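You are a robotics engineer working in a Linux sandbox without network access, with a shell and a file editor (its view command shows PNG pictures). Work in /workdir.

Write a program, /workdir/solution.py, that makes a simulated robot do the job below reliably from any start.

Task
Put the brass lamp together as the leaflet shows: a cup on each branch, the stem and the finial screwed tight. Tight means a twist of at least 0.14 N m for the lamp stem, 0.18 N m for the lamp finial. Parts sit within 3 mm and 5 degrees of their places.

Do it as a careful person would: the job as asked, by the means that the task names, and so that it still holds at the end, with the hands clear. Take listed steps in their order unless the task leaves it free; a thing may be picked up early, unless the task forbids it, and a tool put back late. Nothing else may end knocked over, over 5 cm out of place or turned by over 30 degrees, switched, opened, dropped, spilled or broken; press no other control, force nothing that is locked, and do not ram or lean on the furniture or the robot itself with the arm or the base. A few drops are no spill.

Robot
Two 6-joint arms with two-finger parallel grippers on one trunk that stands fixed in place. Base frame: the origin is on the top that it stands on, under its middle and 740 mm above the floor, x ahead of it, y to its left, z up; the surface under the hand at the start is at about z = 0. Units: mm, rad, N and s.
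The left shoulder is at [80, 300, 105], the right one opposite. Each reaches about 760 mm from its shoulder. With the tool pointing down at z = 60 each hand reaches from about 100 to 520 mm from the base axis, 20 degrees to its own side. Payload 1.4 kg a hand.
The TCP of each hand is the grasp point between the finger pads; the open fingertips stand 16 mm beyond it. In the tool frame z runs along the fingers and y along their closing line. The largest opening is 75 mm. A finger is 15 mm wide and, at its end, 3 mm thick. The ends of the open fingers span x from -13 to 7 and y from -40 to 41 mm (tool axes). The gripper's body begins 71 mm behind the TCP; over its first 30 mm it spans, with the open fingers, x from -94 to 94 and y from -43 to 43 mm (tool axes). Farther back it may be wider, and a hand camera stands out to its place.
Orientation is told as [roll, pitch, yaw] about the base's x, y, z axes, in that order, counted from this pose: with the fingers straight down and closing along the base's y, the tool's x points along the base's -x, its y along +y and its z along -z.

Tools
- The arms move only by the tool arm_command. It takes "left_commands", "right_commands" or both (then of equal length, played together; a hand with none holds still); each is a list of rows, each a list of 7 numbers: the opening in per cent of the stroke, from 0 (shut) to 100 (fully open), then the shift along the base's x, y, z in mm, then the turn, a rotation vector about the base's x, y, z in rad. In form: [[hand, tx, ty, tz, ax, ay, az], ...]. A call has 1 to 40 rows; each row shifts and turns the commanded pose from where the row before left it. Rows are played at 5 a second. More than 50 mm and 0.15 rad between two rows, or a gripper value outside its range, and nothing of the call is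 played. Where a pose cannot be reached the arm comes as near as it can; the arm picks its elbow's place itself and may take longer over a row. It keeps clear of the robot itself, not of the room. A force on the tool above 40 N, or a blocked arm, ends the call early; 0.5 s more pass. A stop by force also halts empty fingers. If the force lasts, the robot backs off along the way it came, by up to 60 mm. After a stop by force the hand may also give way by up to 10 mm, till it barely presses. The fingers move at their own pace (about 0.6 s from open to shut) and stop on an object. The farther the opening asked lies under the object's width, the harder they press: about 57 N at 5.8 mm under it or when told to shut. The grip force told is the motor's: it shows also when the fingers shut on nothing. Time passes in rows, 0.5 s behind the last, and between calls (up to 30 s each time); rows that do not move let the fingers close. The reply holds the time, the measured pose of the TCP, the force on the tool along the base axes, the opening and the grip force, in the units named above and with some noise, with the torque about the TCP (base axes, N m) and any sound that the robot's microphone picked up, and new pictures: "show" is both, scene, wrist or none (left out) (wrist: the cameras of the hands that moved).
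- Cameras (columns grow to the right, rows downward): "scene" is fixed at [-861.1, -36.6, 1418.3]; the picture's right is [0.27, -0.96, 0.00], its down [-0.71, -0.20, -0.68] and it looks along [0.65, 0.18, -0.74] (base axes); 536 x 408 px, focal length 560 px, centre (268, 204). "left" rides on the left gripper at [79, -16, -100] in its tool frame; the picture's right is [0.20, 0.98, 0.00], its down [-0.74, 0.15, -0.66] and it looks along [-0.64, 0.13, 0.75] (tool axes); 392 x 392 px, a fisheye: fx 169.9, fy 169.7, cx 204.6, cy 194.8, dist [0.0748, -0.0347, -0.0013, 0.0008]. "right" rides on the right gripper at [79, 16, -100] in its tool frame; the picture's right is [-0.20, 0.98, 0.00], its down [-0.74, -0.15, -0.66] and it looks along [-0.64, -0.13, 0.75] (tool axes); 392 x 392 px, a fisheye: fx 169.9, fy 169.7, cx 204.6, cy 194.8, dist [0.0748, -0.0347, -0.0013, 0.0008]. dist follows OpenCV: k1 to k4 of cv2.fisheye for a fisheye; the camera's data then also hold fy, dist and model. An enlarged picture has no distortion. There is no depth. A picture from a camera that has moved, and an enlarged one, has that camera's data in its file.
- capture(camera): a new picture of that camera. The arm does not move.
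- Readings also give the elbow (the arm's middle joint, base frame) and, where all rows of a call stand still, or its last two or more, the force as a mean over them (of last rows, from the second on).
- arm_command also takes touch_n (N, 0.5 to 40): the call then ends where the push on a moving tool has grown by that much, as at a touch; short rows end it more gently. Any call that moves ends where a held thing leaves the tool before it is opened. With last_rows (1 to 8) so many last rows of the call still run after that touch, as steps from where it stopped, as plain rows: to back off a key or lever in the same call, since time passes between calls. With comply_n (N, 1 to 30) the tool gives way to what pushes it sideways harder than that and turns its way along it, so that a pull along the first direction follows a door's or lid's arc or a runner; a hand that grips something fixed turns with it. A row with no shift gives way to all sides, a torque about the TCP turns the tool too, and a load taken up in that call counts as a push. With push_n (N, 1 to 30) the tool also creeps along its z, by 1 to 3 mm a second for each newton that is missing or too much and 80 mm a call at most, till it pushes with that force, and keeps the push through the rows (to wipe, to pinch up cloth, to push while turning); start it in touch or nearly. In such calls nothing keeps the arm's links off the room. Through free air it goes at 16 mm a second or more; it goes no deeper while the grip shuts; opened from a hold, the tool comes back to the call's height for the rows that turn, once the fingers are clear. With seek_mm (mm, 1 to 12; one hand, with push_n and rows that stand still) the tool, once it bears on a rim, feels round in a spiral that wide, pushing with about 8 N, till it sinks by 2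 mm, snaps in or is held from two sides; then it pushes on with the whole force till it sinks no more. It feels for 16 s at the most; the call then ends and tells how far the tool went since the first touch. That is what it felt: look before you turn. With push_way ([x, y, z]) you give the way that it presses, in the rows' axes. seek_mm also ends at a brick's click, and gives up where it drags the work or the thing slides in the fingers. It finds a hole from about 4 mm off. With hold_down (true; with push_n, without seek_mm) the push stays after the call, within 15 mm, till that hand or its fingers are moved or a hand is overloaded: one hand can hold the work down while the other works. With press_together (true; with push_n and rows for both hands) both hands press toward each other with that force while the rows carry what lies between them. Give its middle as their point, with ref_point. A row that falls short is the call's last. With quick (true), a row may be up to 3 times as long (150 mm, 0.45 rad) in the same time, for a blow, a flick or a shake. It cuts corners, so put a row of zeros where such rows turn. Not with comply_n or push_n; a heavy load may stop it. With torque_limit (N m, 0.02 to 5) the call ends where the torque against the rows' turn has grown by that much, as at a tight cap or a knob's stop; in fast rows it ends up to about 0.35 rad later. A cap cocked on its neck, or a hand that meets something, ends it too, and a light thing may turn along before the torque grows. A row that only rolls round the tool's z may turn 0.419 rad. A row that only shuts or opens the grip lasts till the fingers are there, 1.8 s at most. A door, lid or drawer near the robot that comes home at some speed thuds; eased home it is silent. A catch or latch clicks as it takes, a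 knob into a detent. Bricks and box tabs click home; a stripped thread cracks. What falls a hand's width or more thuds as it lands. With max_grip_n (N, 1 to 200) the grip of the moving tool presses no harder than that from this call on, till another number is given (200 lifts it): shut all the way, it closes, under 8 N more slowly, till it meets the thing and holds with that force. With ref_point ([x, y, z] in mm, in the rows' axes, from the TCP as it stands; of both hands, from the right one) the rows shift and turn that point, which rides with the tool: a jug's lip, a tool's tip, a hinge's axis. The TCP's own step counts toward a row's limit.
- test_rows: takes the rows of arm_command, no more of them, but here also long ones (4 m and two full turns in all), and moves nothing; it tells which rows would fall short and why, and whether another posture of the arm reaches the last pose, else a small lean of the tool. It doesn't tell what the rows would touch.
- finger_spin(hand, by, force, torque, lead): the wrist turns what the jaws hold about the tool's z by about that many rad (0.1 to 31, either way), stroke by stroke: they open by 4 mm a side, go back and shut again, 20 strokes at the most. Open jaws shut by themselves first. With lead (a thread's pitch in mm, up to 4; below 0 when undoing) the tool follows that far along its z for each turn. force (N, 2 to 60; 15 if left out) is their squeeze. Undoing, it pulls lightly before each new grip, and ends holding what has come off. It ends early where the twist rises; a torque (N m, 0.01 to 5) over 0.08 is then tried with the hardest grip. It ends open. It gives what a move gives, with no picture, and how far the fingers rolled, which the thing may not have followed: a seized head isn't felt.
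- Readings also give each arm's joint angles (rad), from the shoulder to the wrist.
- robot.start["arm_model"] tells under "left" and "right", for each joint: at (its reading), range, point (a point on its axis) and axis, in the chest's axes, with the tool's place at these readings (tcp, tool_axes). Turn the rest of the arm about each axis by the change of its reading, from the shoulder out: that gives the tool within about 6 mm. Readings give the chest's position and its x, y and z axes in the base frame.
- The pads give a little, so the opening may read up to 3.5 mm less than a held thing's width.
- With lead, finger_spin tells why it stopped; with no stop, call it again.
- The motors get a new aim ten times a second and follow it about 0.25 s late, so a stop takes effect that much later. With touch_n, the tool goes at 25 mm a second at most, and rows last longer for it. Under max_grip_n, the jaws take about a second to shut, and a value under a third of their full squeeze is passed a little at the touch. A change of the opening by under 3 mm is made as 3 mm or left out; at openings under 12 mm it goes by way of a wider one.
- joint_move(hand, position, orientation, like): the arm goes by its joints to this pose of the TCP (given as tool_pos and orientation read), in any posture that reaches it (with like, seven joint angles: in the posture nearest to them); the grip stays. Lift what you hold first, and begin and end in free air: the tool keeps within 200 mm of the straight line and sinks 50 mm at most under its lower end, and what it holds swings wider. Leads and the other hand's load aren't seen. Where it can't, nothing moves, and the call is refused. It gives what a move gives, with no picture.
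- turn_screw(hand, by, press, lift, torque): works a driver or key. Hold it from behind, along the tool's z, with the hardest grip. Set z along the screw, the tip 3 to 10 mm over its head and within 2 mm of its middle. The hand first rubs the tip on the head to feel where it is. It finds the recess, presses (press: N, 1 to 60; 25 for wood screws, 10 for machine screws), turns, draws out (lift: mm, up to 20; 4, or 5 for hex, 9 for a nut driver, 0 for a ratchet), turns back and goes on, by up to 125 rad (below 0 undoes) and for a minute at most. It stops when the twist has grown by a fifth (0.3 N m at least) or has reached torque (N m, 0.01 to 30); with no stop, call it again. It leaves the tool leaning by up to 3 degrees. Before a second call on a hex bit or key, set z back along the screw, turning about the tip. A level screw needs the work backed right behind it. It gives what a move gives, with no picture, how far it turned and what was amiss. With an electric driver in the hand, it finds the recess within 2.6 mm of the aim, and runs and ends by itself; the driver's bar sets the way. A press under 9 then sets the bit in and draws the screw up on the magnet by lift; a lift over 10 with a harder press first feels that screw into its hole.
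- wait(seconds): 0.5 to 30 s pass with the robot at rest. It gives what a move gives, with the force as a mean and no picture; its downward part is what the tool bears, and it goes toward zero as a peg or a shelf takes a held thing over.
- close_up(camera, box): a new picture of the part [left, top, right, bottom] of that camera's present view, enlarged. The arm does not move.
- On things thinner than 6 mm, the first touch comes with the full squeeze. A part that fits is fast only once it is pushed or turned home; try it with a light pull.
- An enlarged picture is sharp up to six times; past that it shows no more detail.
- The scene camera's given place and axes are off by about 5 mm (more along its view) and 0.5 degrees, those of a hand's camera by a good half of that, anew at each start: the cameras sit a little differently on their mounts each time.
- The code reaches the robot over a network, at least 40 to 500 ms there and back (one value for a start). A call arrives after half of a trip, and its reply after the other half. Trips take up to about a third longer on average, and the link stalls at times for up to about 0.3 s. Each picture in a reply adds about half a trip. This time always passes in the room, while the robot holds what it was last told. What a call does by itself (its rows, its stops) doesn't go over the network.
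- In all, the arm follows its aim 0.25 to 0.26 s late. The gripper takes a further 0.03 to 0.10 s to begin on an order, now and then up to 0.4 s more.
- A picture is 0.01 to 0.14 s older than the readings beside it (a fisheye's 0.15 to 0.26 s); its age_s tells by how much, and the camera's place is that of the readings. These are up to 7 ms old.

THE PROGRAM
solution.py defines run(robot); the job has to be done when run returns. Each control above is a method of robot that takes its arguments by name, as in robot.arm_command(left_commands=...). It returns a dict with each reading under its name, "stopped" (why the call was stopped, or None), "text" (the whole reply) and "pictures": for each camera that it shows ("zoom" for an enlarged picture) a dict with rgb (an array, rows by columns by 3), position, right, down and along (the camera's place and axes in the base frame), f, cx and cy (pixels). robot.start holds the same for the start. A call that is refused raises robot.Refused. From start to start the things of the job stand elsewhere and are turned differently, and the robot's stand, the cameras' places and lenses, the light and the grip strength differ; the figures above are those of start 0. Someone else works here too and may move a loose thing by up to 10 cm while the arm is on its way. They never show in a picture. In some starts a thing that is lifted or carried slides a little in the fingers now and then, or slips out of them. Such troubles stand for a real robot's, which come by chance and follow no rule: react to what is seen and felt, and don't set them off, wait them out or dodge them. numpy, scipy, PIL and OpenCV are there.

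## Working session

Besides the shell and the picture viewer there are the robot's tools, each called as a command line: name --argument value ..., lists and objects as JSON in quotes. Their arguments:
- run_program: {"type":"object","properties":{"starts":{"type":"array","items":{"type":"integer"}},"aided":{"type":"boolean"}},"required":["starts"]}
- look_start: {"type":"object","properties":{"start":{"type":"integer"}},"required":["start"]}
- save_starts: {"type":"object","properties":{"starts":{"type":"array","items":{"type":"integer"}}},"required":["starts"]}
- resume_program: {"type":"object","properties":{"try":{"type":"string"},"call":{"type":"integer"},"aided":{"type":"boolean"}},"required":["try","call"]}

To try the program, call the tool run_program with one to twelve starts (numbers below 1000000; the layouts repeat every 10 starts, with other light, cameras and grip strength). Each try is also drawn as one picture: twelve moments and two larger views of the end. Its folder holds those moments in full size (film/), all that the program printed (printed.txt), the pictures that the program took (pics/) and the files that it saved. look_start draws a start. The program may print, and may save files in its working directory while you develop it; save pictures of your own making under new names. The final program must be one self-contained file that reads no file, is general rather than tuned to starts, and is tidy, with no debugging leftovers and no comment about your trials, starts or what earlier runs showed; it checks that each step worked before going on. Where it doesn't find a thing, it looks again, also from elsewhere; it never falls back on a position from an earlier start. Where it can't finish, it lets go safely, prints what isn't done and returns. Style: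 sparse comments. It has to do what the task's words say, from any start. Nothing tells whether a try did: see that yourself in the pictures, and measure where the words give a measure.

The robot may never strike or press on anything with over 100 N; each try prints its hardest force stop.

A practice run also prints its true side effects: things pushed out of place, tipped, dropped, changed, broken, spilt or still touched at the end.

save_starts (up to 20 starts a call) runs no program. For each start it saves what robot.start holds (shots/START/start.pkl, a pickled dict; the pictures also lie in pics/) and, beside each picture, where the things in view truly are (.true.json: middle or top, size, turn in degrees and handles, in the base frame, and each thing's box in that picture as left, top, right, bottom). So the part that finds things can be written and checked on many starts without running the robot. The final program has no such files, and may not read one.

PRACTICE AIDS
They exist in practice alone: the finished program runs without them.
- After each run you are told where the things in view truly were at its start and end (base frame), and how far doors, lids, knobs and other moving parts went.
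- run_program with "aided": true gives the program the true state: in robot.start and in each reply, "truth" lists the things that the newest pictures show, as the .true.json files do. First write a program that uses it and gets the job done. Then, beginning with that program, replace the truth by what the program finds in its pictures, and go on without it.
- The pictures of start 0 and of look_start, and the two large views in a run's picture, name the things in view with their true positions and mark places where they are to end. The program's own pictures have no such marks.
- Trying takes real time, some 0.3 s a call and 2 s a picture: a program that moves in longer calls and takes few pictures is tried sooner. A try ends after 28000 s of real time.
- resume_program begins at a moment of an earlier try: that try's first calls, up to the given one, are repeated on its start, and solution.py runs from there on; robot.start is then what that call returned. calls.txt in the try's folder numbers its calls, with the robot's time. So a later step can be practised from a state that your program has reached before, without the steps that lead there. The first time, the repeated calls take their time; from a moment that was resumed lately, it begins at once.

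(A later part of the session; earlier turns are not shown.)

```bash
cd /workdir/src; cat g_world* h_moves*
```

```text
# ---------------------------------------------------------------- the room

SURFACE = {kind: shape.surface(3. if shape.radius > 100 else 2.) for kind, shape in SHAPES.items()}
LEAFLET_POINTS, CAN_POINTS = LEAFLET.surface(7.), CAN_BERTH.surface(7.)
TREES = {kind: cKDTree(points) for kind, points in SURFACE.items()}
CARGO = {kind: np.pad(shape.surface(5.), ((0, 0), (0, 1))) for kind, shape in SHAPES.items()}


def about(shape, T, cov):
    """A covariance of moves about a shape's middle along the table's axes, as one of its twists."""
    A = adjoint(inv(T) @ shift(*apply(T, shape.middle)))
    return A @ cov @ A.T


class Thing(Frame):
    def __init__(self, belief, kind, T, cov):
        super().__init__(belief, None, T, cov)
        self.kind, self.seat, self.seats = kind, None, {}
        self.propped, self.handy, self.moves, self.trust = False, False, 0, 1.

    @property
    def shape(self):
        return SHAPES[self.kind]

    @property
    def middle(self):
        return apply(self.T, self.shape.middle)

    @property
    def bears(self):
        return any(seat.part for seat in self.seats.values())

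    @property
    def lift(self):
        """How far it must be raised to come free."""
        return JOINTS[self.kind][2] + 12 if isinstance(self.parent, Thing) else 25

    def moved_from(self, T):
        ends = self.shape.hull if self.kind == 'branch' else self.shape.hull * EZ
        return norm(apply(self.T, ends) - apply(T, ends)).max()

    def freedom(self, mm, degrees):
        """The covariance of a small move; a thing on the table stays on it."""
        flat = not (self.parent or self.propped)
        return about(self.shape, self.T, spread(mm * np.array([1, 1, .02 ** flat]), degrees * np.array([.02 ** flat, .02 ** flat, 1])))


class World:
    def __init__(self, robot):
        self.robot, self.belief = robot, Belief()
        self.arms = {side: Arm(robot, self.belief, side) for side in SIDES}
        self.view = View(robot.start['pictures']['scene'])
        self.camera = Frame(self.belief, None, self.view.T, spread((5, 5, 9), .55))
        self.table = Frame(self.belief, None, np.eye(4), spread(0, 0))
        self.things, self.rng = [], np.random.default_rng(1)
        self.leaflet = self.wall = self.edges = self.last_seen = None
        # the tool's pose in the step under way, those at which steps failed, and the failures in a row
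        self.attempt, self.failed, self.setbacks = None, [], 0
        # the grasps in which a part has swung round, and the sweeps made so far
        self.blamed, self.raked = [], []
        # whether a mishap may have knocked something off the lamp
        self.shaken = False

    @property
    def foot(self):
        return next((t for t in self.things if t.kind == 'foot'), None)

    @property
    def held(self):
        return [arm.held for arm in self.arms.values() if arm.held]

    @property
    def props(self):
        cans = [apply(t.T, CAN_POINTS) for t in self.things if t.kind == 'can']
        return cans + ([apply(self.leaflet.T, LEAFLET_POINTS)] if self.leaflet else [])

    @property
    def planes(self):
        return [np.r_[-self.wall.T[:3, 0], self.wall.T[:3, 0] @ self.wall.T[:3, 3]]] if self.wall else []

    @property
    def focus(self):
        return self.foot.middle if self.foot else np.mean([t.middle for t in self.things] + [[350, 0, 60]], 0)

    def other(self, arm):
        return next(a for a in self.arms.values() if a is not arm)

    def forget(self, thing):
        """Drops a thing that is not where it was believed to be."""
        self.things.remove(thing)
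        self.last_seen = thing.middle
        if thing.seat:
            thing.seat.part, thing.seat.done = None, False

    def margin(self, points):
        """How far points lie inside the table's edge."""
        return -(points[..., :2] @ self.edges[:, :2].T + self.edges[:, 2]).max(-1)

    def enlarge(self, arm, points, border=.12):
        """A close-up of these points from an arm's camera or (None) the scene's."""
        eye = arm or self
        box = eye.view.box_for(apply(inv(eye.camera.T), points), border)
        reply = self.robot.close_up(camera=arm.side if arm else 'scene', box=box.tolist())
        view = View(reply['pictures']['zoom'])
        if arm:
            arm.set_read(view.T @ inv(arm.mount))
        return view

    def blockers(self, camera, thing):
        """What may stand between a camera and a thing."""
        back, eye = inv(camera.T), camera.T[:3, 3]
        ray = unit(thing.middle - eye)
        others = [(t.shape, back @ t.T) for t in self.things if t is not thing
                  and norm(np.cross(t.middle - eye, ray)) < t.shape.radius + thing.shape.radius]
        balls = np.vstack([arm.balls(arm.q, arm.width) for arm in self.arms.values()])
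        near = norm(np.cross(balls[:, :3] - eye, ray)) < balls[:, 3] + thing.shape.radius
        return others + [(Balls(balls[near] + [0, 0, 0, .7]), back)]

    def study(self, arm, view, thing, least=.42):
        """Fits a thing in a picture and takes the fit in, if it is good."""
        camera = (arm or self).camera
        others = self.blockers(camera, thing)
        for again in (False, True):
            prior, cov = self.belief.expect(camera, thing)
            sight = np.r_[inv(prior)[:3, 3], 0, 0, 0]
            noise = spread(.12, .15) + np.outer(sight, sight) * (.003 if arm else .006) ** 2
            found = fit(view, thing.shape, prior, cov + noise, others)
            d = untwist(inv(prior) @ found.T)
            found.surprise = np.sqrt(d @ np.linalg.solve(cov + noise, d))
            found.good = found.quality > least
            trace('study', self, arm, view, thing, prior, found)
            if again or not found.good or found.surprise < 3.5:
                break
            for mover in {arm, thing.parent} & set(self.arms.values()):
                mover.loosen(found.surprise ** 2 / 4)
            if arm and thing.kind in MASS and not thing.parent and found.surprise > 4.5:
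                thing.propped = True
                thing.loosen(thing.freedom(2, 3))
            thing.loosen(thing.freedom(.1 * found.surprise, .15 * found.surprise))
        if found.good:
            self.belief.absorb(camera, thing, found.T, found.info, noise)
        return found

    def outline(self, arm, thing):
        """Points that enclose a thing, wherever it may be."""
        _, cov = self.belief.expect((arm or self).camera, thing)
        doubt = 2 * np.sqrt(np.diag(cov)[:3].max())
        hull = thing.shape.hull
        return apply(thing.T, hull + doubt * unit(hull - thing.shape.middle))

    def look(self, arm, *things, points=None, least=.42):
        view = self.enlarge(arm, np.vstack([self.outline(arm, t) for t in things]) if points is None else points)
        return [self.study(arm, view, t, least).good for t in things]


class Space:
    """Tells how far an arm, with what it holds, stays clear of the rest."""

    def __init__(self, world, arm, without=(), extra=()):
        self.arm, self.planes, self.failed, self.blamed, self.shy = arm, world.planes, world.failed, world.blamed, 0
        things = [t for t in world.things if t not in without and t is not arm.held]
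        self.parts = cKDTree(np.vstack([apply(t.T, SURFACE[t.kind]) for t in things] + list(extra) + [[0, 0, -999]]))
        self.props = cKDTree(np.vstack(world.props + [[0, 0, -999]]))
        other = world.other(arm)
        rest = moved(other.frames(other.q)[0], LIMBS[0]) if other in without else other.balls(other.q, other.width)
        self.balls = np.vstack([rest + [0, 0, 0, 14], moved(other.told_base, PLINTH) + [0, 0, 0, 6], MAST])

    def gap(self, balls, far=30.):
        """The clearance of any array of sets of balls, up to far."""
        centres, radii = balls[..., :3], balls[..., 3]
        gaps = np.minimum(centres[..., 2] - radii + np.where((radii > 0) & (radii < 4), 4, 1.5), far)
        for plane in self.planes:
            gaps = np.minimum(gaps, centres @ plane[:3] + plane[3] - radii)
        for group in (radii < 6, radii >= 6):
            if group.any():
                reach = radii[group].max() + far
                for tree, doubt in ((self.parts, 0), (self.props, 4)):
                    d = tree.query(centres[group], distance_upper_bound=reach + doubt)[0]
                    gaps[group] = np.minimum(gaps[group], d - radii[group] - doubt)
        flat = centres.reshape(-1, 3)
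        low, high = flat.min(0) - 50 - far, flat.max(0) + 50 + far
        near = self.balls[((self.balls[:, :3] + self.balls[:, 3:] > low) & (self.balls[:, :3] - self.balls[:, 3:] < high)).all(1)]
        if len(near):
            d = cdist(flat, near[:, :3]) - near[:, 3]
            gaps = np.minimum(gaps, d.min(1).reshape(radii.shape) - radii - 8)
        return gaps.min(-1)

    def clearance(self, q, opening, cargo=None, far=30.):
        """The clearance at joint readings q; cargo are balls in the tool's frame."""
        arm, q = self.arm, np.atleast_2d(q)
        frames = arm.frames(q)
        hand = hand_balls(opening, arm.mount[:3, 3])
        balls = moved(frames[:, 6], hand if cargo is None else np.vstack([hand, cargo]))
        limbs = {k: moved(frames[:, k], b) for k, b in LIMBS.items()}
        gaps = self.gap(np.concatenate([balls, limbs[1], limbs[2], limbs[3]], 1), far)
        coarse = np.concatenate([balls[:, :2 * len(FINGER):7], balls[:, 2 * len(FINGER):len(hand)], balls[:, len(hand)::9]], 1)
        coarse = coarse[:, coarse[0, :, 3] < 30]
        # the robot keeps a margin of its own round its body
        fixed = np.vstack([MAST[:8], moved(arm.told_base, PLINTH)])
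        own = [limbs[0], limbs[1], limbs[2][:, :-2], np.broadcast_to(fixed, (len(q), *fixed.shape))]
        own = np.concatenate([b + [0, 0, 0, m + self.shy] for b, m in zip(own, (26, 14, 5, 14))], 1)
        d = norm(coarse[:, :, None, :3] - own[:, None, :, :3]) - coarse[:, :, None, 3] - own[:, None, :, 3]
        return np.minimum(gaps, 4 * d.min((1, 2)))


def cargo_of(thing, grip):
    return moved(grip, CARGO[thing.kind])


def waypoints(arm, ends, rng):
    """Joint readings above, behind and between the two ends of a move."""
    poses = []
    for _ in range(260):
        share = rng.choice([0, 1, rng.random()])
        T = arm.frames(ends[0] + share * (ends[1] - ends[0]))[6]
        out, size = unit((T[:3, 3] - arm.base.T[:3, 3]) * [1, 1, 0]), rng.uniform(.1, 1)
        turn = rot(np.cross(out, EZ) * rng.uniform(0, size) + rng.normal(size=3) * .15 * size)
        step = EZ * rng.uniform(100, 240) - out * rng.uniform(-40, 160) + rng.normal(size=3) * 50
        poses.append(pose(turn @ T[:3, :3], T[:3, 3] + size * step))
    for T in arm.frames(ends)[:, 6]:
        poses += [shift(*d * way) @ T for d in (20, 45, 80) for way in (EZ, -T[:3, 2], unit(EZ - T[:3, 2]))]
    lifted = [q + [0, -back, back - up, up / 2, 0, 0] for q in ends for back, up in ((.15, .1), (.3, .25), (.55, .45))]
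    stray = ends[rng.integers(2, size=60)] + rng.normal(size=(60, 6)) * [.4, .3, .3, .4, .3, .5] - [0, .3, 0, 0, 0, 0]
    q = np.vstack([arm.joints(np.array(poses), 0), np.clip(np.vstack([lifted, stray]), LOW + .05, HIGH - .05)])
    return q[leeway(q) > .02]


def find_path(space, start, goal, opening, cargo):
    """A list of joint readings from start to goal that keeps clear, or None."""
    ends, rng = np.array([start, goal]), np.random.default_rng()

    def height(q):
        balls = moved(space.arm.frames(q)[:, 6], hand_balls(opening, space.arm.mount[:3, 3]))
        return (balls[..., 2] - balls[..., 3]).min(1)

    tight, low = space.clearance(ends, opening, cargo) - .5, height(ends) - 2

    def usable(q, margin):
        away = np.abs(q[:, None] - ends).max(2)
        need = np.minimum((tight + 3 * margin * np.maximum(away - .03, 0)).min(1), margin)
        floor = np.minimum((low + 12 * margin * np.maximum(away - .12, 0)).min(1), 62)
        return (height(q) >= floor) & (space.clearance(q, opening, cargo, margin) >= need)

    def free(a, b, margin):
        q = densify(np.array([a, b]), .035)
        return all(usable(q[k::4], margin).all() for k in (2, 0, 1, 3) if k < len(q))

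    def way_out(q):
        for _ in range(9):
            steps = q + unit(rng.normal(size=(40, 6))) * [.07, .07, .09, .14, .14, .14]
            gaps = space.clearance(steps, opening, cargo, 32)
            best = np.argmax(gaps + .1 * np.minimum(height(steps), 90) - 99 * (leeway(steps) < 0))
            yield (q := steps[best])
            if gaps[best] > 30:
                break

    if free(start, goal, 14):
        return [start, goal]
    for margin in (14, 11, 7):
        q = waypoints(space.arm, ends, rng)
        q = np.vstack([ends, *way_out(start), *way_out(goal)] + [part[usable(part, margin + 3)] for part in np.array_split(q, 8)])
        cost, excess = norm((q[:, None] - q) * [1.3, 1.3, 1, .6, .5, .3]), np.maximum(height(q) - low.max() - 30, 0)
        cost = cost + .4 * cost ** 2 + .1 + .002 * (excess[:, None] + excess)
        cost[0, 1] = cost[1, 0] = np.inf
        checked = set()
        for _ in range(150):
            before, path = dijkstra(cost, indices=0, return_predecessors=True)[1], [1]
            while before[path[0]] >= 0:
                path.insert(0, before[path[0]])
            if path[0] != 0:
                break
            for a, b in set(zip(path, path[1:])) - checked:
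                if not free(q[a], q[b], margin):
                    alike = np.exp(-(norm(q - q[a])[:, None] ** 2 + norm(q - q[b]) ** 2) / .2)
                    cost += .3 * (alike + alike.T)
                    cost[a, b] = cost[b, a] = np.inf
                    break
                checked.add((a, b))
            else:
                for k in path[1:-1]:
                    if free(q[path[path.index(k) - 1]], q[path[path.index(k) + 1]], margin + 2):
                        path.remove(k)
                return list(q[path])
# ---------------------------------------------------------------- moving about

FOLDED = ((-.5, 1.75, 1.3, np.pi / 2, 0), (-.75, 1.9, 1.45, np.pi / 2, 0))


class Trouble(Exception):
    """A step did not work."""


def must(stopped):
    if stopped:
        raise Trouble(stopped)


def travel(world, arm, goal):
    """Takes the arm to the joint readings goal on a free path; a folded arm swings round high up."""
    cargo = cargo_of(arm.held, arm.held.local) if arm.held else None
    space, opening = Space(world, arm), max(arm.opening, arm.width)
    folded = [min(norm(np.array(FOLDED) - q[1:])) < .15 for q in (arm.q, goal)]
    via = np.r_[goal[0], arm.q[1:]] if folded[0] else np.r_[arm.q[0], goal[1:]]
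    for space.shy in (0, 12, 25):
        path = None
        if any(folded) and abs(goal[0] - arm.q[0]) > .5 and space.clearance(via, opening, cargo)[0] > 20:
            legs = [find_path(space, a, b, opening, cargo) for a, b in ((arm.q, via), (via, goal))]
            path = legs[0] + legs[1][1:] if all(legs) else None
        path = path or find_path(space, arm.q, goal, opening, cargo)
        if path is None:
            break
        poses = arm.course(path[1:])
        if arm.accepts(poses):
            return must(arm.play(poses, rest=1))
        trace('refused path', space.shy)
    raise Trouble('no free path')


def viewpoints(world, arm, target, distance, margin, height):
    """Joint readings from which the camera sees the target past the fingers."""
    rng, poses = world.rng, []
    for _ in range(200):
        R = rz(heading(target - arm.base.T[:3, 3]) + rng.normal() * .7) @ ry(-rng.uniform(0, 1.2)) @ rz(rng.uniform(-1.9, 1.9)) @ DOWN
        ray = unit([rng.uniform(-.4, .15), rng.uniform(-.3, .3), 1])
        poses.append(pose(R, target - R @ (arm.mount[:3, 3] + ray * rng.uniform(*distance))))
    q = arm.joints(np.array(poses))
    q = q[leeway(q) > .08]
    balls = arm.balls(q, arm.opening)[:, :2 * len(FINGER) + len(PALM) + 9]
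    q = q[(balls[..., 2] - balls[..., 3]).min(1) > height]
    return q[Space(world, arm).clearance(q, arm.opening, far=margin + 5) > margin] if len(q) else q


def go_to_any(world, arm, choices):
    for q in choices[:4]:
        try:
            travel(world, arm, q)
            return True
        except Trouble:
            pass
    return False


def calibrate(world, arm):
    """Looks at the foot from varied postures to learn the arm's errors."""
    seen, good = [arm.q], 0
    for _ in range(16):
        q = viewpoints(world, arm, world.foot.middle, *(((200, 330), 45, 100) if good < 2 else ((170, 300), 25, 80)))
        if len(q) and go_to_any(world, arm, q[np.argsort(.45 * norm(q - arm.q) - cdist(q, seen).min(1))]):
            seen.append(arm.q)
            good += world.look(arm, world.foot)[0] or follow_foot(world) and world.look(arm, world.foot)[0]
        if good == 10:
            break
    if good < 4:
        raise Trouble('the hand camera does not see the foot')
    arm.calibrated = True
    trace('calibrated', arm.side, good, arm.errors[:12] / DEG, arm.errors[12:15], untwist(inv(arm.told_base) @ arm.base.T) / [1, 1, 1, DEG, DEG, DEG])


def prepare(world, arm):
    """Calibrates an arm before its first work; tells whether that was due."""
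    if arm.calibrated:
        return False
    make_room(world, arm, world.foot.middle)
    calibrate(world, arm)
    return True


def crowding(balls, place):
    """How near, seen from above, the raised parts of an arm come to a place."""
    return np.where(balls[..., 2] > 190, norm(balls[..., :2] - place[:2]) - balls[..., 3], 999).min(-1)


def park(world, arm, least=0., places=()):
    """Folds an arm up out of the way of the lamp and these places, swung round by at least least."""
    q = np.array([(a, *rest) for a in np.arange(-120, 121, 15) * DEG for rest in FOLDED])
    q = q[(Space(world, arm).clearance(q, arm.opening, far=45) > 40) & (np.abs(q[:, 0] - arm.q[0]) >= least)]
    balls = arm.balls(q, arm.opening)
    busy = np.array([world.focus, world.other(arm).base.T[:3, 3] / 3 + [150, 0, 0]])
    room = norm(balls[:, :, None, :2] - busy[:, :2]).min((1, 2))
    sights = world.focus + world.rng.normal(size=(60, 3)) * [70, 70, 40]
    cost = [Balls(b).hides(world.camera.T[:3, 3], sights).mean() for b in balls] - np.minimum(room, 300) / 200 + .3 * np.abs(q[:, 0])
    cost -= .15 * (np.abs(q - arm.q).max(1) < .1)
    for place in places:
        cost += 3 * np.maximum(1 - crowding(balls, place) / 150, 0)
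    if len(q) and np.abs(arm.q - q[np.argmin(cost)]).max() > .1:
        go_to_any(world, arm, q[np.argsort(cost)])


def make_room(world, arm, *places):
    """Parks the other arm if it is near these places."""
    other = world.other(arm)
    way = np.vstack([beads(arm.base.T[:3, 3], p, 50) for p in places])
    balls = other.balls(other.q, other.width)
    if cdist(balls[:2 * len(FINGER) + len(PALM), :2], way[:, :2]).min() < 200 or min(crowding(balls, p) for p in places) < 120:
        park(world, other, places=places)


def settle(arm, goal, tolerance=.5, tries=4):
    """Brings the tool to the true pose goal in short, slow steps."""
    for _ in range(tries):
        must(arm.glide(goal, mm=2.5, rad=.03, trust=.7))
        if norm(arm.T[:3, 3] - goal[:3, 3]) < tolerance:
            break
```

```bash
cd /workdir/src; cat i_grasps* j_handle*
```

```text
# ---------------------------------------------------------------- choosing grasps

# where a part may be pinched: point, closing line, width, how far the faces reach round the point, merit
PINCHES = dict(
    branch=[((0, 0, 39), EY, 5.6, 5, 6), ((21, 0, 39), EY, 5.6, 3, 2), ((76.3, 0, 24), EY, 5.6, 3, -2),
            ((76.3, 0, 24), EX, 7.4, 2, -3), ((0, 0, 22), EX, 13.7, 2.5, -1),
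            ((21, 0, 39.3), EZ, 7.4, 2, -2), ((59, 0, 11.8), EZ, 7.3, 2.5, -2)]
    + [((76.3, 0, 36), rz(a * DEG) @ EX, 22, 0, -abs(a) / 20) for a in (-60, -30, 0, 30, 60, 90)]
    + [((76.3, 0, 43.5), rz(a * DEG) @ EX, 7.1, .5, -5) for a in range(0, 180, 45)],
    cup=[((0, 0, 28.5), EY, 45.5, 3, 4), ((0, 0, 3), EY, 23.8, 2, -6)],
    dish=[((0, 0, 6), EY, 59, 3, 4)],
    spacer=[((0, 0, 11), EY, 35.8, 3, 4), ((8, 0, 11), EZ, 22, 2, -3)],
    bowl=[((0, 0, 16), EY, 22, 2, 4)],
    stem=[((0, 0, 46), EY, 29, 2, 4), ((0, 0, 74), EY, 27.8, 1, 0), ((0, 0, 6), EY, 32, 2, -4), ((0, 0, 100), EY, 7, 1, -9)],
    finial=[((0, 0, 8), EY, 26, 2, 4), ((0, 0, 32), EY, 23.6, 1, 1), ((0, 0, 29), EZ, 58, 1, -7)],
)
# where on the pads: point in the tool's frame, its distance from their edges, merit
PADS = (((0, 0, 4), 7.3, 2), ((2, 0, 9), 5.3, 1), ((-2, 0, 9), 5.3, .7), ((3.5, 0, 12.3), 3.5, -1), ((-3.5, 0, 12.3), 3.5, -1.3),
        ((4, 0, 14.3), 1.7, -4))
SPINS = np.array([pose(rz(a)) for a in np.arange(0, 360, 10) * DEG])
SKEWS = np.array([-12, 12, -24, 24]) * DEG
CORNERS = np.array([(7.3, 0, 16, 1), (-7.3, 0, 16, 1), (-92, 0, -50, 1)])
PLAY = 16.


class Grasps:
    """Tool poses G in a part's frame that pinch it."""

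    def __init__(self, kind, G, width, merit, flat, taken=False):
        self.kind, self.taken = kind, taken
        self.G, self.width, self.merit, self.flat = map(np.array, (G, width, merit, flat))


def grasps_of(kind):
    rows, tree = [], TREES[kind]
    for point, closing, width, slack, merit in PINCHES[kind]:
        balls = hand_balls(width + 7, np.array([79, 0, -100]))
        for line in (closing, -closing) if kind == 'branch' or closing is EZ else (closing,):
            for a in np.arange(0, 360, 5 if closing[0] == 1 else 10) * DEG:
                ahead = rot(line * a) @ (EX if closing is EZ else EZ)
                R = np.c_[np.cross(line, ahead), line, ahead]
                shown = R[:, 0] @ (SHAPES[kind].middle - point) > 15
                for pad, edge, bonus in PADS:
                    G = pose(R, point - R @ pad)
                    b = moved(G, balls)
                    if (tree.query(b[:, :3], distance_upper_bound=40)[0] - b[:, 3]).min() > 2.5:
                        rows.append((G, width, merit + bonus + 1.5 * shown - 4 * max(4.3 - edge - slack, 0), slack >= 1))
    return Grasps(kind, *zip(*rows))


GRASPS = {kind: grasps_of(kind) for kind in PINCHES}


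def backed(T, distance):
    """Tool poses drawn back from a part, between straight up and along the fingers."""
    up = EZ - T[..., :3, 1] * T[..., 2:3, 1]
    B = T.copy()
    B[..., :3, 3] += distance * unit(.8 * up - T[..., :3, 2])
    return B


def raised(T, height):
    return shift(z=height) @ T


class Stop:
    """The ways an arm can come to a part at the pose T with open fingers, and lift it by rise.

    tools[g, s] is grasp g in its variant s: spun about a round part, or askew on one that will turn into line."""

    def __init__(self, space, grasps, T, rise, askew=False):
        self.space, self.arm, self.grasps, self.T, self.rise = space, space.arm, grasps, T, rise
        kind = grasps.kind
        if kind != 'branch':
            T = T @ pose(rz(heading(T[2, :2]))) @ SPINS
        tools = T.reshape(-1, 4, 4) @ grasps.G[:, None]
        turns = [np.zeros(3)]
        if askew and (kind == 'branch' or kind in ('stem', 'finial') and abs(self.T[2, 2]) < .5):
            turns += [a * axis for a in SKEWS for axis in ([EZ, self.T[:3, 0]] if kind == 'branch' else [EZ])]
        axes = np.repeat(turns, tools.shape[1], 0)
        self.skew = norm(axes)
        pinch = tools[..., :3, :] @ [0, 0, 9, 1]
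        tools = np.array([pose(rot(turn)) @ tools for turn in turns])
        tools[..., :3, 3] += pinch - tools[..., :3, :] @ [0, 0, 9, 1]
        tools = np.concatenate(tools, 1)
        self.tools, self.hope, self.known = tools, np.full(tools.shape[:2], -np.inf), {}
        lowest = (tools[..., 2, :] @ CORNERS.T).min(-1) - np.abs(tools[..., 2, 1]) * (grasps.width[:, None] + PLAY) / 2
        bulk = np.minimum(tools[..., 2, :] @ [-44, 0, -120, 1] - 36, tools[..., 2, :] @ np.r_[self.arm.mount[:3, 3] + [6, 0, -7], 1] - 18)
        aligns = (self.skew == 0) | grasps.flat[:, None] & (np.abs((tools[..., :3, 1] * unit(axes)).sum(-1)) < .5)
        may = np.nonzero((lowest > -1) & (bulk > 0) & aligns)
        room = np.full(len(may[0]), 9.)
        for way in (lambda t: raised(t, rise), lambda t: backed(t, 30), lambda t: t):
            may, room = tuple(k[room > .05] for k in may), room[room > .05]
            q = self.arm.joints(way(tools[may]), 0)
            room = np.minimum(room, leeway(q))
        self.hope[may] = np.where(room > .05, 16 * np.minimum(room, .25) - 8 * np.abs(tools[may][:, 2, 1]) - 1.5 * np.abs(q[:, 4] - 1.57)
                                  - .6 * np.abs(q[:, 5]) - 18 * self.skew[may[1]] - .15 * np.maximum(20 - bulk[may], 0), -np.inf)
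        lever = np.cross(apply(self.T, CENTRES[kind]) - tools[..., :3, :] @ [0, 0, 9, 1], EZ)
        self.hope -= 150 * np.maximum(.01 * MASS[kind] * np.abs((lever * tools[..., :3, 1]).sum(-1)) - .05, 0)
        for F in space.failed:
            apart = 3 - (tools[..., :3, :3] * F[:3, :3]).sum((-1, -2))
            self.hope -= (6 * np.exp(-apart / .12) + 3 * np.exp(-apart / .8)) * (norm(tools[..., :3, 3] - F[:3, 3]) < 30)
        for G in [G for blamed, G in space.blamed if blamed == kind and not grasps.taken]:
            apart = 3 - (grasps.G[:, :3, :3] * G[:3, :3]).sum((1, 2)) + (norm(grasps.G[:, :3, 3] - G[:3, 3]) / 25) ** 2
            self.hope -= 2.5 * np.exp(-apart / .8)[:, None]

    def opening(self, g, s):
        return min(self.grasps.width[g] + PLAY + 30 * self.skew[s], STROKE)

    def gap(self, g, s):
        if (g, s) not in self.known:
            T, opening = self.tools[g, s], self.opening(g, s)
            way = np.array([T, backed(T, 10), backed(T, 30), raised(T, self.rise)])
            balls = moved(inv(self.T) @ way[:3], hand_balls(opening, self.arm.mount[:3, 3]))
            gap = (TREES[self.grasps.kind].query(balls[..., :3], distance_upper_bound=30)[0] - balls[..., 3]).min() * 1.5
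            gap = max(gap, 6) if self.grasps.taken else gap
            for part in (way[:1], way[2:]):
                if gap > 2.5:
                    q = self.arm.joints(part)
                    gap = min(gap, self.space.clearance(q, opening, far=10).min()) if leeway(q).min() > .03 else 0
            self.known[g, s] = gap
        return self.known[g, s]

    def best(self, g, least=-np.inf):
        """The score and the variant that suit grasp g best."""
        top, variant = least, None
        for s in np.argsort(-self.hope[g])[:24]:
            if self.hope[g, s] + 7 <= top + .5 or self.hope[g, s] == -np.inf:
                break
            gap = self.gap(g, s)
            if gap > 2.5 and self.hope[g, s] + .7 * gap > top:
                top, variant = self.hope[g, s] + .7 * gap, s
        return top, variant

    def feasible(self, least=-27.):
        merit = self.grasps.merit
        return any(self.best(g, least - merit[g])[1] is not None for g in np.argsort(-merit - self.hope.max(1)))


class InHand:
    """Stands for the first stop when the thing is held already."""

    def __init__(self, arm):
        self.arm, self.hope = arm, np.zeros((1, 1))
        self.grasps = Grasps(arm.held.kind, [inv(arm.held.local)], [arm.width], [6], [False], True)

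    def best(self, g, least):
        return 7, 0


class Leg:
    """One carry: the grasp g that serves best at both stops, with its variants i and j."""

    def __init__(self, first, second, least=-20.):
        self.first, self.second, self.arm, self.score, self.g = first, second, first.arm, least, None
        merit = first.grasps.merit
        onward = second.hope.max(1) + 0 * merit
        hope = merit + first.hope.max(1) + onward
        for g in np.argsort(-hope):
            if hope[g] + 14 <= self.score + 1:
                break
            a, i = first.best(g, self.score - merit[g] - onward[g] - 7)
            if i is not None:
                b, j = second.best(g, self.score - merit[g] - a)
                if j is not None:
                    self.score, self.g, self.i, self.j = merit[g] + a + b, g, i, j

    def __bool__(self):
        return self.g is not None
# ---------------------------------------------------------------- picking up and fitting

class Seat:
    """Where a part goes: on host at local, entered from depth above; a thread bites at the height bite."""

    def __init__(self, kind, host, local, depth=0., bite=0.):
        self.kind, self.host, self.local, self.depth, self.bite = kind, host, local, depth, bite
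        self.part, self.done = None, False

    @property
    def T(self):
        return self.host.T @ self.local

    def offset(self, thing):
        """A part's sideways offset, its height and its tilt (with its turn, for a branch)."""
        D = inv(self.T) @ thing.T
        return norm(D[:2, 3]), D[2, 3], norm(rotvec(D)) if self.kind == 'branch' else angle(D[:3, 2], EZ)

    def holds(self, thing, height=0.):
        aside, above, tilt = self.offset(thing)
        return aside < 2.5 and -2.5 < above < height + 2 and tilt < 4.5 * DEG


def sight(world, arm, thing):
    """Looks for a thing where it should be, then a little farther round."""
    if world.look(arm, thing)[0]:
        return True
    arm.loosen(8)
    for thing.propped in (thing.propped, True):
        thing.loosen(thing.freedom(4, 7))
        if world.look(arm, thing)[0] or world.look(None, thing)[0]:
            return True
    return False


def approach(world, arm, thing, tool, opening):
    """Brings the open fingers round a thing; the tool's pose follows what is seen on the way."""
    planned, relative = thing.T, inv(thing.T) @ tool
    arm.opening, world.attempt = opening, tool
    far = arm.joints(np.array([backed(tool, 70), backed(tool, 50)]))
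    stages = (70, 30, 12) if leeway(far).min() > .04 and Space(world, arm).clearance(far, opening).min() > 8 else (30, 12)
    travel(world, arm, arm.joints(backed(tool, stages[0])))
    for distance in stages:
        if distance != stages[0]:
            must(arm.glide(backed(thing.T @ relative, distance), rest=1))
        if not (sight(world, arm, thing) if distance == stages[0] else world.look(arm, thing)[0] or sight(world, arm, thing)):
            if not thing.seat:
                world.forget(thing)
            raise Trouble(f'the {thing.kind} is not where it was')
        if thing.moved_from(planned) > 7:
            world.attempt = None
            raise Trouble(f'the {thing.kind} has moved')
    must(arm.glide(thing.T @ relative, mm=4))
    world.look(arm, thing)
    settle(arm, thing.T @ relative, .8, 3)


def pick(world, leg, thing):
    arm, stop, g = leg.arm, leg.first, leg.g
    approach(world, arm, thing, stop.tools[g, leg.i], stop.opening(g, leg.i))
    if not arm.shut(stop.grasps.width[g]):
        arm.open(max(stop.opening(g, leg.i), arm.width + 6))
        arm.glide(backed(arm.T, 30))
        thing.loosen(thing.freedom(3, 5))
        raise Trouble(f'missed the {thing.kind}')
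    askew = stop.skew[leg.i] / DEG
    thing.reset(arm, inv(stop.grasps.G[g]), spread(1.2 + .12 * askew, 2 + .25 * askew))
    thing.moves += 1
    arm.hold(thing)
    must(arm.glide(*[raised(arm.T, stop.rise * k / 4) for k in range(1, 5)], mm=6.5, rest=1))
    check_hold(world, arm, False)
    if norm(rotvec(stop.grasps.G[g] @ thing.local)) > (7 + askew / 2) * DEG and thing.kind == 'branch':
        world.blamed = world.blamed[-5:] + [(thing.kind, stop.grasps.G[g])]
    trace('in hand', untwist(stop.grasps.G[g] @ thing.local) / [1, 1, 1, DEG, DEG, DEG], arm.width, arm.force)


def check_hold(world, arm, strict=True, shaken=False):
    """Sees how the held thing sits in the fingers now; it may have slid on the pads or swung between them."""
    thing, seen = arm.held, False
    if not arm.still_holds():
        raise Trouble(f'lost the {thing.kind}')
    for mm, degrees in ((.4, 1.5), (3, 9), (6, 24))[shaken:]:
        A = adjoint(inv(thing.local) @ shift(0, 0, 9))
        if not seen:
            thing.loosen(A @ spread(mm * np.array([1, .3, 1]), degrees * np.array([.35, 1, .35])) @ A.T)
            seen = mm > 1 and world.look(None, thing, least=.5)[0]
            seen = world.look(arm, thing)[0] or seen
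    if strict and not seen:
        raise Trouble(f'cannot see how the {thing.kind} is held')


def over(T, arm, near):
    """The tool's pose that holds the thing at the pose T, a round one spun so that the tool is like near."""
    thing = arm.held
    if thing.kind != 'branch':
        R = T[:3, :3].T @ near[:3, :3] @ thing.local[:3, :3]
        T = T @ pose(rz(np.arctan2(R[1, 0] - R[0, 1], R[0, 0] + R[1, 1])))
    return T @ inv(thing.local)


def bring(world, arm, seat, near):
    """Carries the held thing to just above its seat; returns the tool's pose by the thing's height."""
    def goal(height):
        return over(raised(seat.T, height), arm, near)

    def usable(*heights):
        q = arm.joints(np.array([goal(h) for h in heights]))
        if leeway(q).min() < .01 or Space(world, arm).clearance(q, arm.width + 8).min() < .5:
            raise Trouble(f'the {arm.held.kind} cannot be set down as it is held')

    world.attempt = near
    usable(0, seat.depth + 16)
    travel(world, arm, arm.joints(goal(seat.depth + 16)))
    check_hold(world, arm, seat.host is not world.table)
    usable(0, seat.depth + 16)
    return goal


def line_up(world, arm, seat, goal):
    thing, host = arm.held, seat.host
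    mouth = apply(seat.T, 22 * np.r_[np.eye(3), -np.eye(3)] + [0, 0, seat.depth])
    world.foot.loosen(world.foot.freedom(.3, .3))
    if not (world.look(arm, host)[0] | world.look(None, host)[0]):
        before = world.foot.T
        world.foot.loosen(world.foot.freedom(4, 4))
        if not (follow_foot(world) | world.look(arm, host)[0]) or norm(world.foot.T[:3, 3] - before[:3, 3]) > 12:
            raise Trouble(f'cannot see where the {thing.kind} goes')
    for height in (6, 3):
        settle(arm, goal(seat.depth + height), .8, 2)
        points = np.vstack([mouth, apply(thing.T, thing.shape.hull)])
        view = world.enlarge(None, points)
        afar = world.study(None, view, thing)
        world.study(None, view, host)
        if not world.look(arm, thing, host, points=points)[0] or afar.count > 120 and afar.quality < .3:
            check_hold(world, arm, shaken=True)
    settle(arm, goal(seat.depth + 2), .45)
    trace('lined up', np.round(seat.offset(thing), 2))


def work_down(arm, seat, goal, height):
    """Lowers the held thing to a height; where it catches, it is eased round in small circles."""
    for radius in (0, 1.2, 2.2, 3.2):
        T = goal(height - 1.7 - .7 * radius)
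        way = [shift(radius * np.cos(a), radius * np.sin(a)) @ T for a in np.arange(20 if radius else 0) * np.pi / 5]
        must(arm.glide(*way, T, mm=1.5 if height > seat.depth - 10 else 3, trust=0, rest=2))
        trace('lowered', height, radius, np.round(seat.offset(arm.held), 2), arm.force, arm.torque)
        aside, above, _ = seat.offset(arm.held)
        if aside > 4.5 or above < height + 1.3 and (radius or seat.depth - height > 3):
            return aside < 4.5
    return False


def let_go(arm, away=30):
    arm.open(arm.width + PLAY - 2)
    arm.hold(None)
    if arm.glide(backed(arm.T, away), rest=1):
        arm.glide(raised(arm.T, 12), rest=1)


def insert(world, arm, seat, near):
    """Fits the held thing on its seat, lets go and sees that it sits there."""
    thing, goal = arm.held, bring(world, arm, seat, near)
    heights = [h for h in seat.depth - np.array([4, 8, 13, 24, 37, 50]) if h > seat.bite + 2] + [seat.bite]
    for _ in range(2):
        line_up(world, arm, seat, goal)
        if all(work_down(arm, seat, goal, height) for height in heights):
            break
        must(arm.glide(raised(arm.T, 1), goal(seat.depth + 14), mm=3, rest=1))
        arm.loosen(6)
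        check_hold(world, arm, shaken=True)
    else:
        raise Trouble(f'the {thing.kind} does not go home')
    spun = inv(seat.T) @ thing.T
    thing.reset(seat.host, seat.local @ pose(rz(heading(spun[:3, 0]) * (thing.kind != 'branch')), (0, 0, seat.bite)),
                spread((.5, .5, 1.5), (1, 1, 1)))
    thing.seat, seat.part = seat, thing
    let_go(arm)
    seen = sight(world, arm, thing)
    trace('placed', thing.kind, seen, np.round(seat.offset(thing), 2))
    if not seen:
        world.forget(thing)
        raise Trouble(f'the {thing.kind} did not stay on')
    world.look(None, thing)
    if not seat.holds(thing, seat.bite):
        thing.seat = seat.part = None
        raise Trouble(f'the {thing.kind} does not sit right')


def put_down(world, arm, T, near):
    thing, seat = arm.held, Seat(arm.held.kind, world.table, T)
    goal = bring(world, arm, seat, near)
    settle(arm, goal(5), .8, 2)
    world.look(arm, thing)
    must(arm.glide(goal(-1.5), mm=1.5, trust=0, rest=2))
    thing.propped = False
    thing.reset(None, goal(0) @ thing.local, spread(.1, .1))
    thing.loosen(thing.freedom(1.5, 3))
    let_go(arm)
    if all(abs(T[2, 2] - rest[2, 2]) > .02 for rest in RESTS[thing.kind]) or not sight(world, arm, thing):
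        world.forget(thing)


def stroke_grasp(world, arm, thing):
    """The grasp that can be swung farthest round a thing: its score, the tool's first pose, the width and the arc."""
    stop = Stop(Space(world, arm, [thing, world.other(arm)]), GRASPS[thing.kind], thing.seat.T, 4)
    hope = stop.grasps.merit + .8 * np.minimum((stop.hope > -np.inf).sum(1), 14)
    best = (-np.inf, None, 0, 0)
    for g in np.argsort(-hope)[:60]:
        if hope[g] <= best[0]:
            break
        free = [stop.hope[g, s] > -np.inf and stop.gap(g, s) > 3.5 for s in range(36)]
        n, s = max((next((n for n in range(14) if not free[s - n]), 14), s) for s in range(36))
        if n > 3 and stop.grasps.merit[g] + .8 * n > best[0]:
            best = (stop.grasps.merit[g] + .8 * n, stop.tools[g, s], stop.grasps.width[g], (n - 1) * 10 * DEG)
    return best


def is_tight(kind, twists):
    """Judges twists read at rest; the margin asked for shrinks while the pads slip on."""
    twists = np.array(twists)
    need = TIGHT[kind] + max(.1 - .002 * (twists > .08).sum(), .02)
    return (twists > need).sum() > 2 or (twists > need + .1).sum() > 1


def screw(world, arm, thing, tool, width, arc):
    """Runs a thing down its thread stroke by stroke, then tightens it in small steps with a reading at each."""
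    seat, opening = thing.seat, width + PLAY - 2
    make_room(world, arm, thing.middle)
    start = inv(seat.T) @ tool
    approach(world, arm, thing, raised(tool, seat.offset(thing)[1]), opening)
    idle, twists, seated = [.04], [], False

    def turned(a, down=0.):
        return seat.T @ pose(rz(-a), (0, 0, max(seat.offset(thing)[1], 0) - down)) @ start

    for turns_left in np.arange(seat.bite / PITCH + 3, 0, -arc / (2 * np.pi)):
        settle(arm, turned(0), .6, 2)
        if not arm.shut(width):
            raise Trouble(f'missed the {thing.kind}')
        went = 0
        if not seated:
            angles = np.linspace(0, arc, int(arc / .09) + 2)[1:]
            stopped = arm.glide(*[turned(a, .4 + .3 * a) for a in angles], rad=.12, trust=0, rest=1, torque_limit=TIGHT[thing.kind] + .06)
            went = np.clip(-heading((inv(seat.T) @ arm.T @ inv(start))[:3, 0]), 0, arc)
            seated = bool(stopped or turns_left < 1.5) and seat.holds(thing)
            idle += [] if stopped else [arm.torque[2]]
            trace('stroke', round(went / DEG), stopped, arm.torque, arm.width, np.round(seat.offset(thing), 2))
        while seated and went + 4 * DEG < arc and not is_tight(thing.kind, twists):
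            went += (1.5 if twists and twists[-1] > .3 else 3.5) * DEG
            must(arm.glide(turned(went, .4), trust=0, rest=2))
            twists.append(arm.torque[2] - max(np.median(idle), 0))
            trace('twist', round(went / DEG), twists[-1].round(2), arm.force, thing.kind)
        arm.open(opening)
        thing.nudge(np.array([0, 0, -min(PITCH * went / (2 * np.pi), max(seat.offset(thing)[1], 0)), 0, 0, 0]))
        thing.loosen(spread((.1, .1, .3), .2))
        world.foot.loosen(world.foot.freedom(*((1.5, 2) if seated else (.4, .4))))
        world.look(None, thing, world.foot)
        world.look(arm, thing)
        if is_tight(thing.kind, twists):
            break
        must(arm.glide(*[turned(a) for a in np.linspace(went, 0, int(went / .13) + 2)[1:]], mm=12, rad=.14, rest=1))
    trace('tight', locals())
    let_go(arm)
    if not (is_tight(thing.kind, twists) and seat.holds(thing, -.7)):
        raise Trouble(f'the {thing.kind} does not get tight')
```

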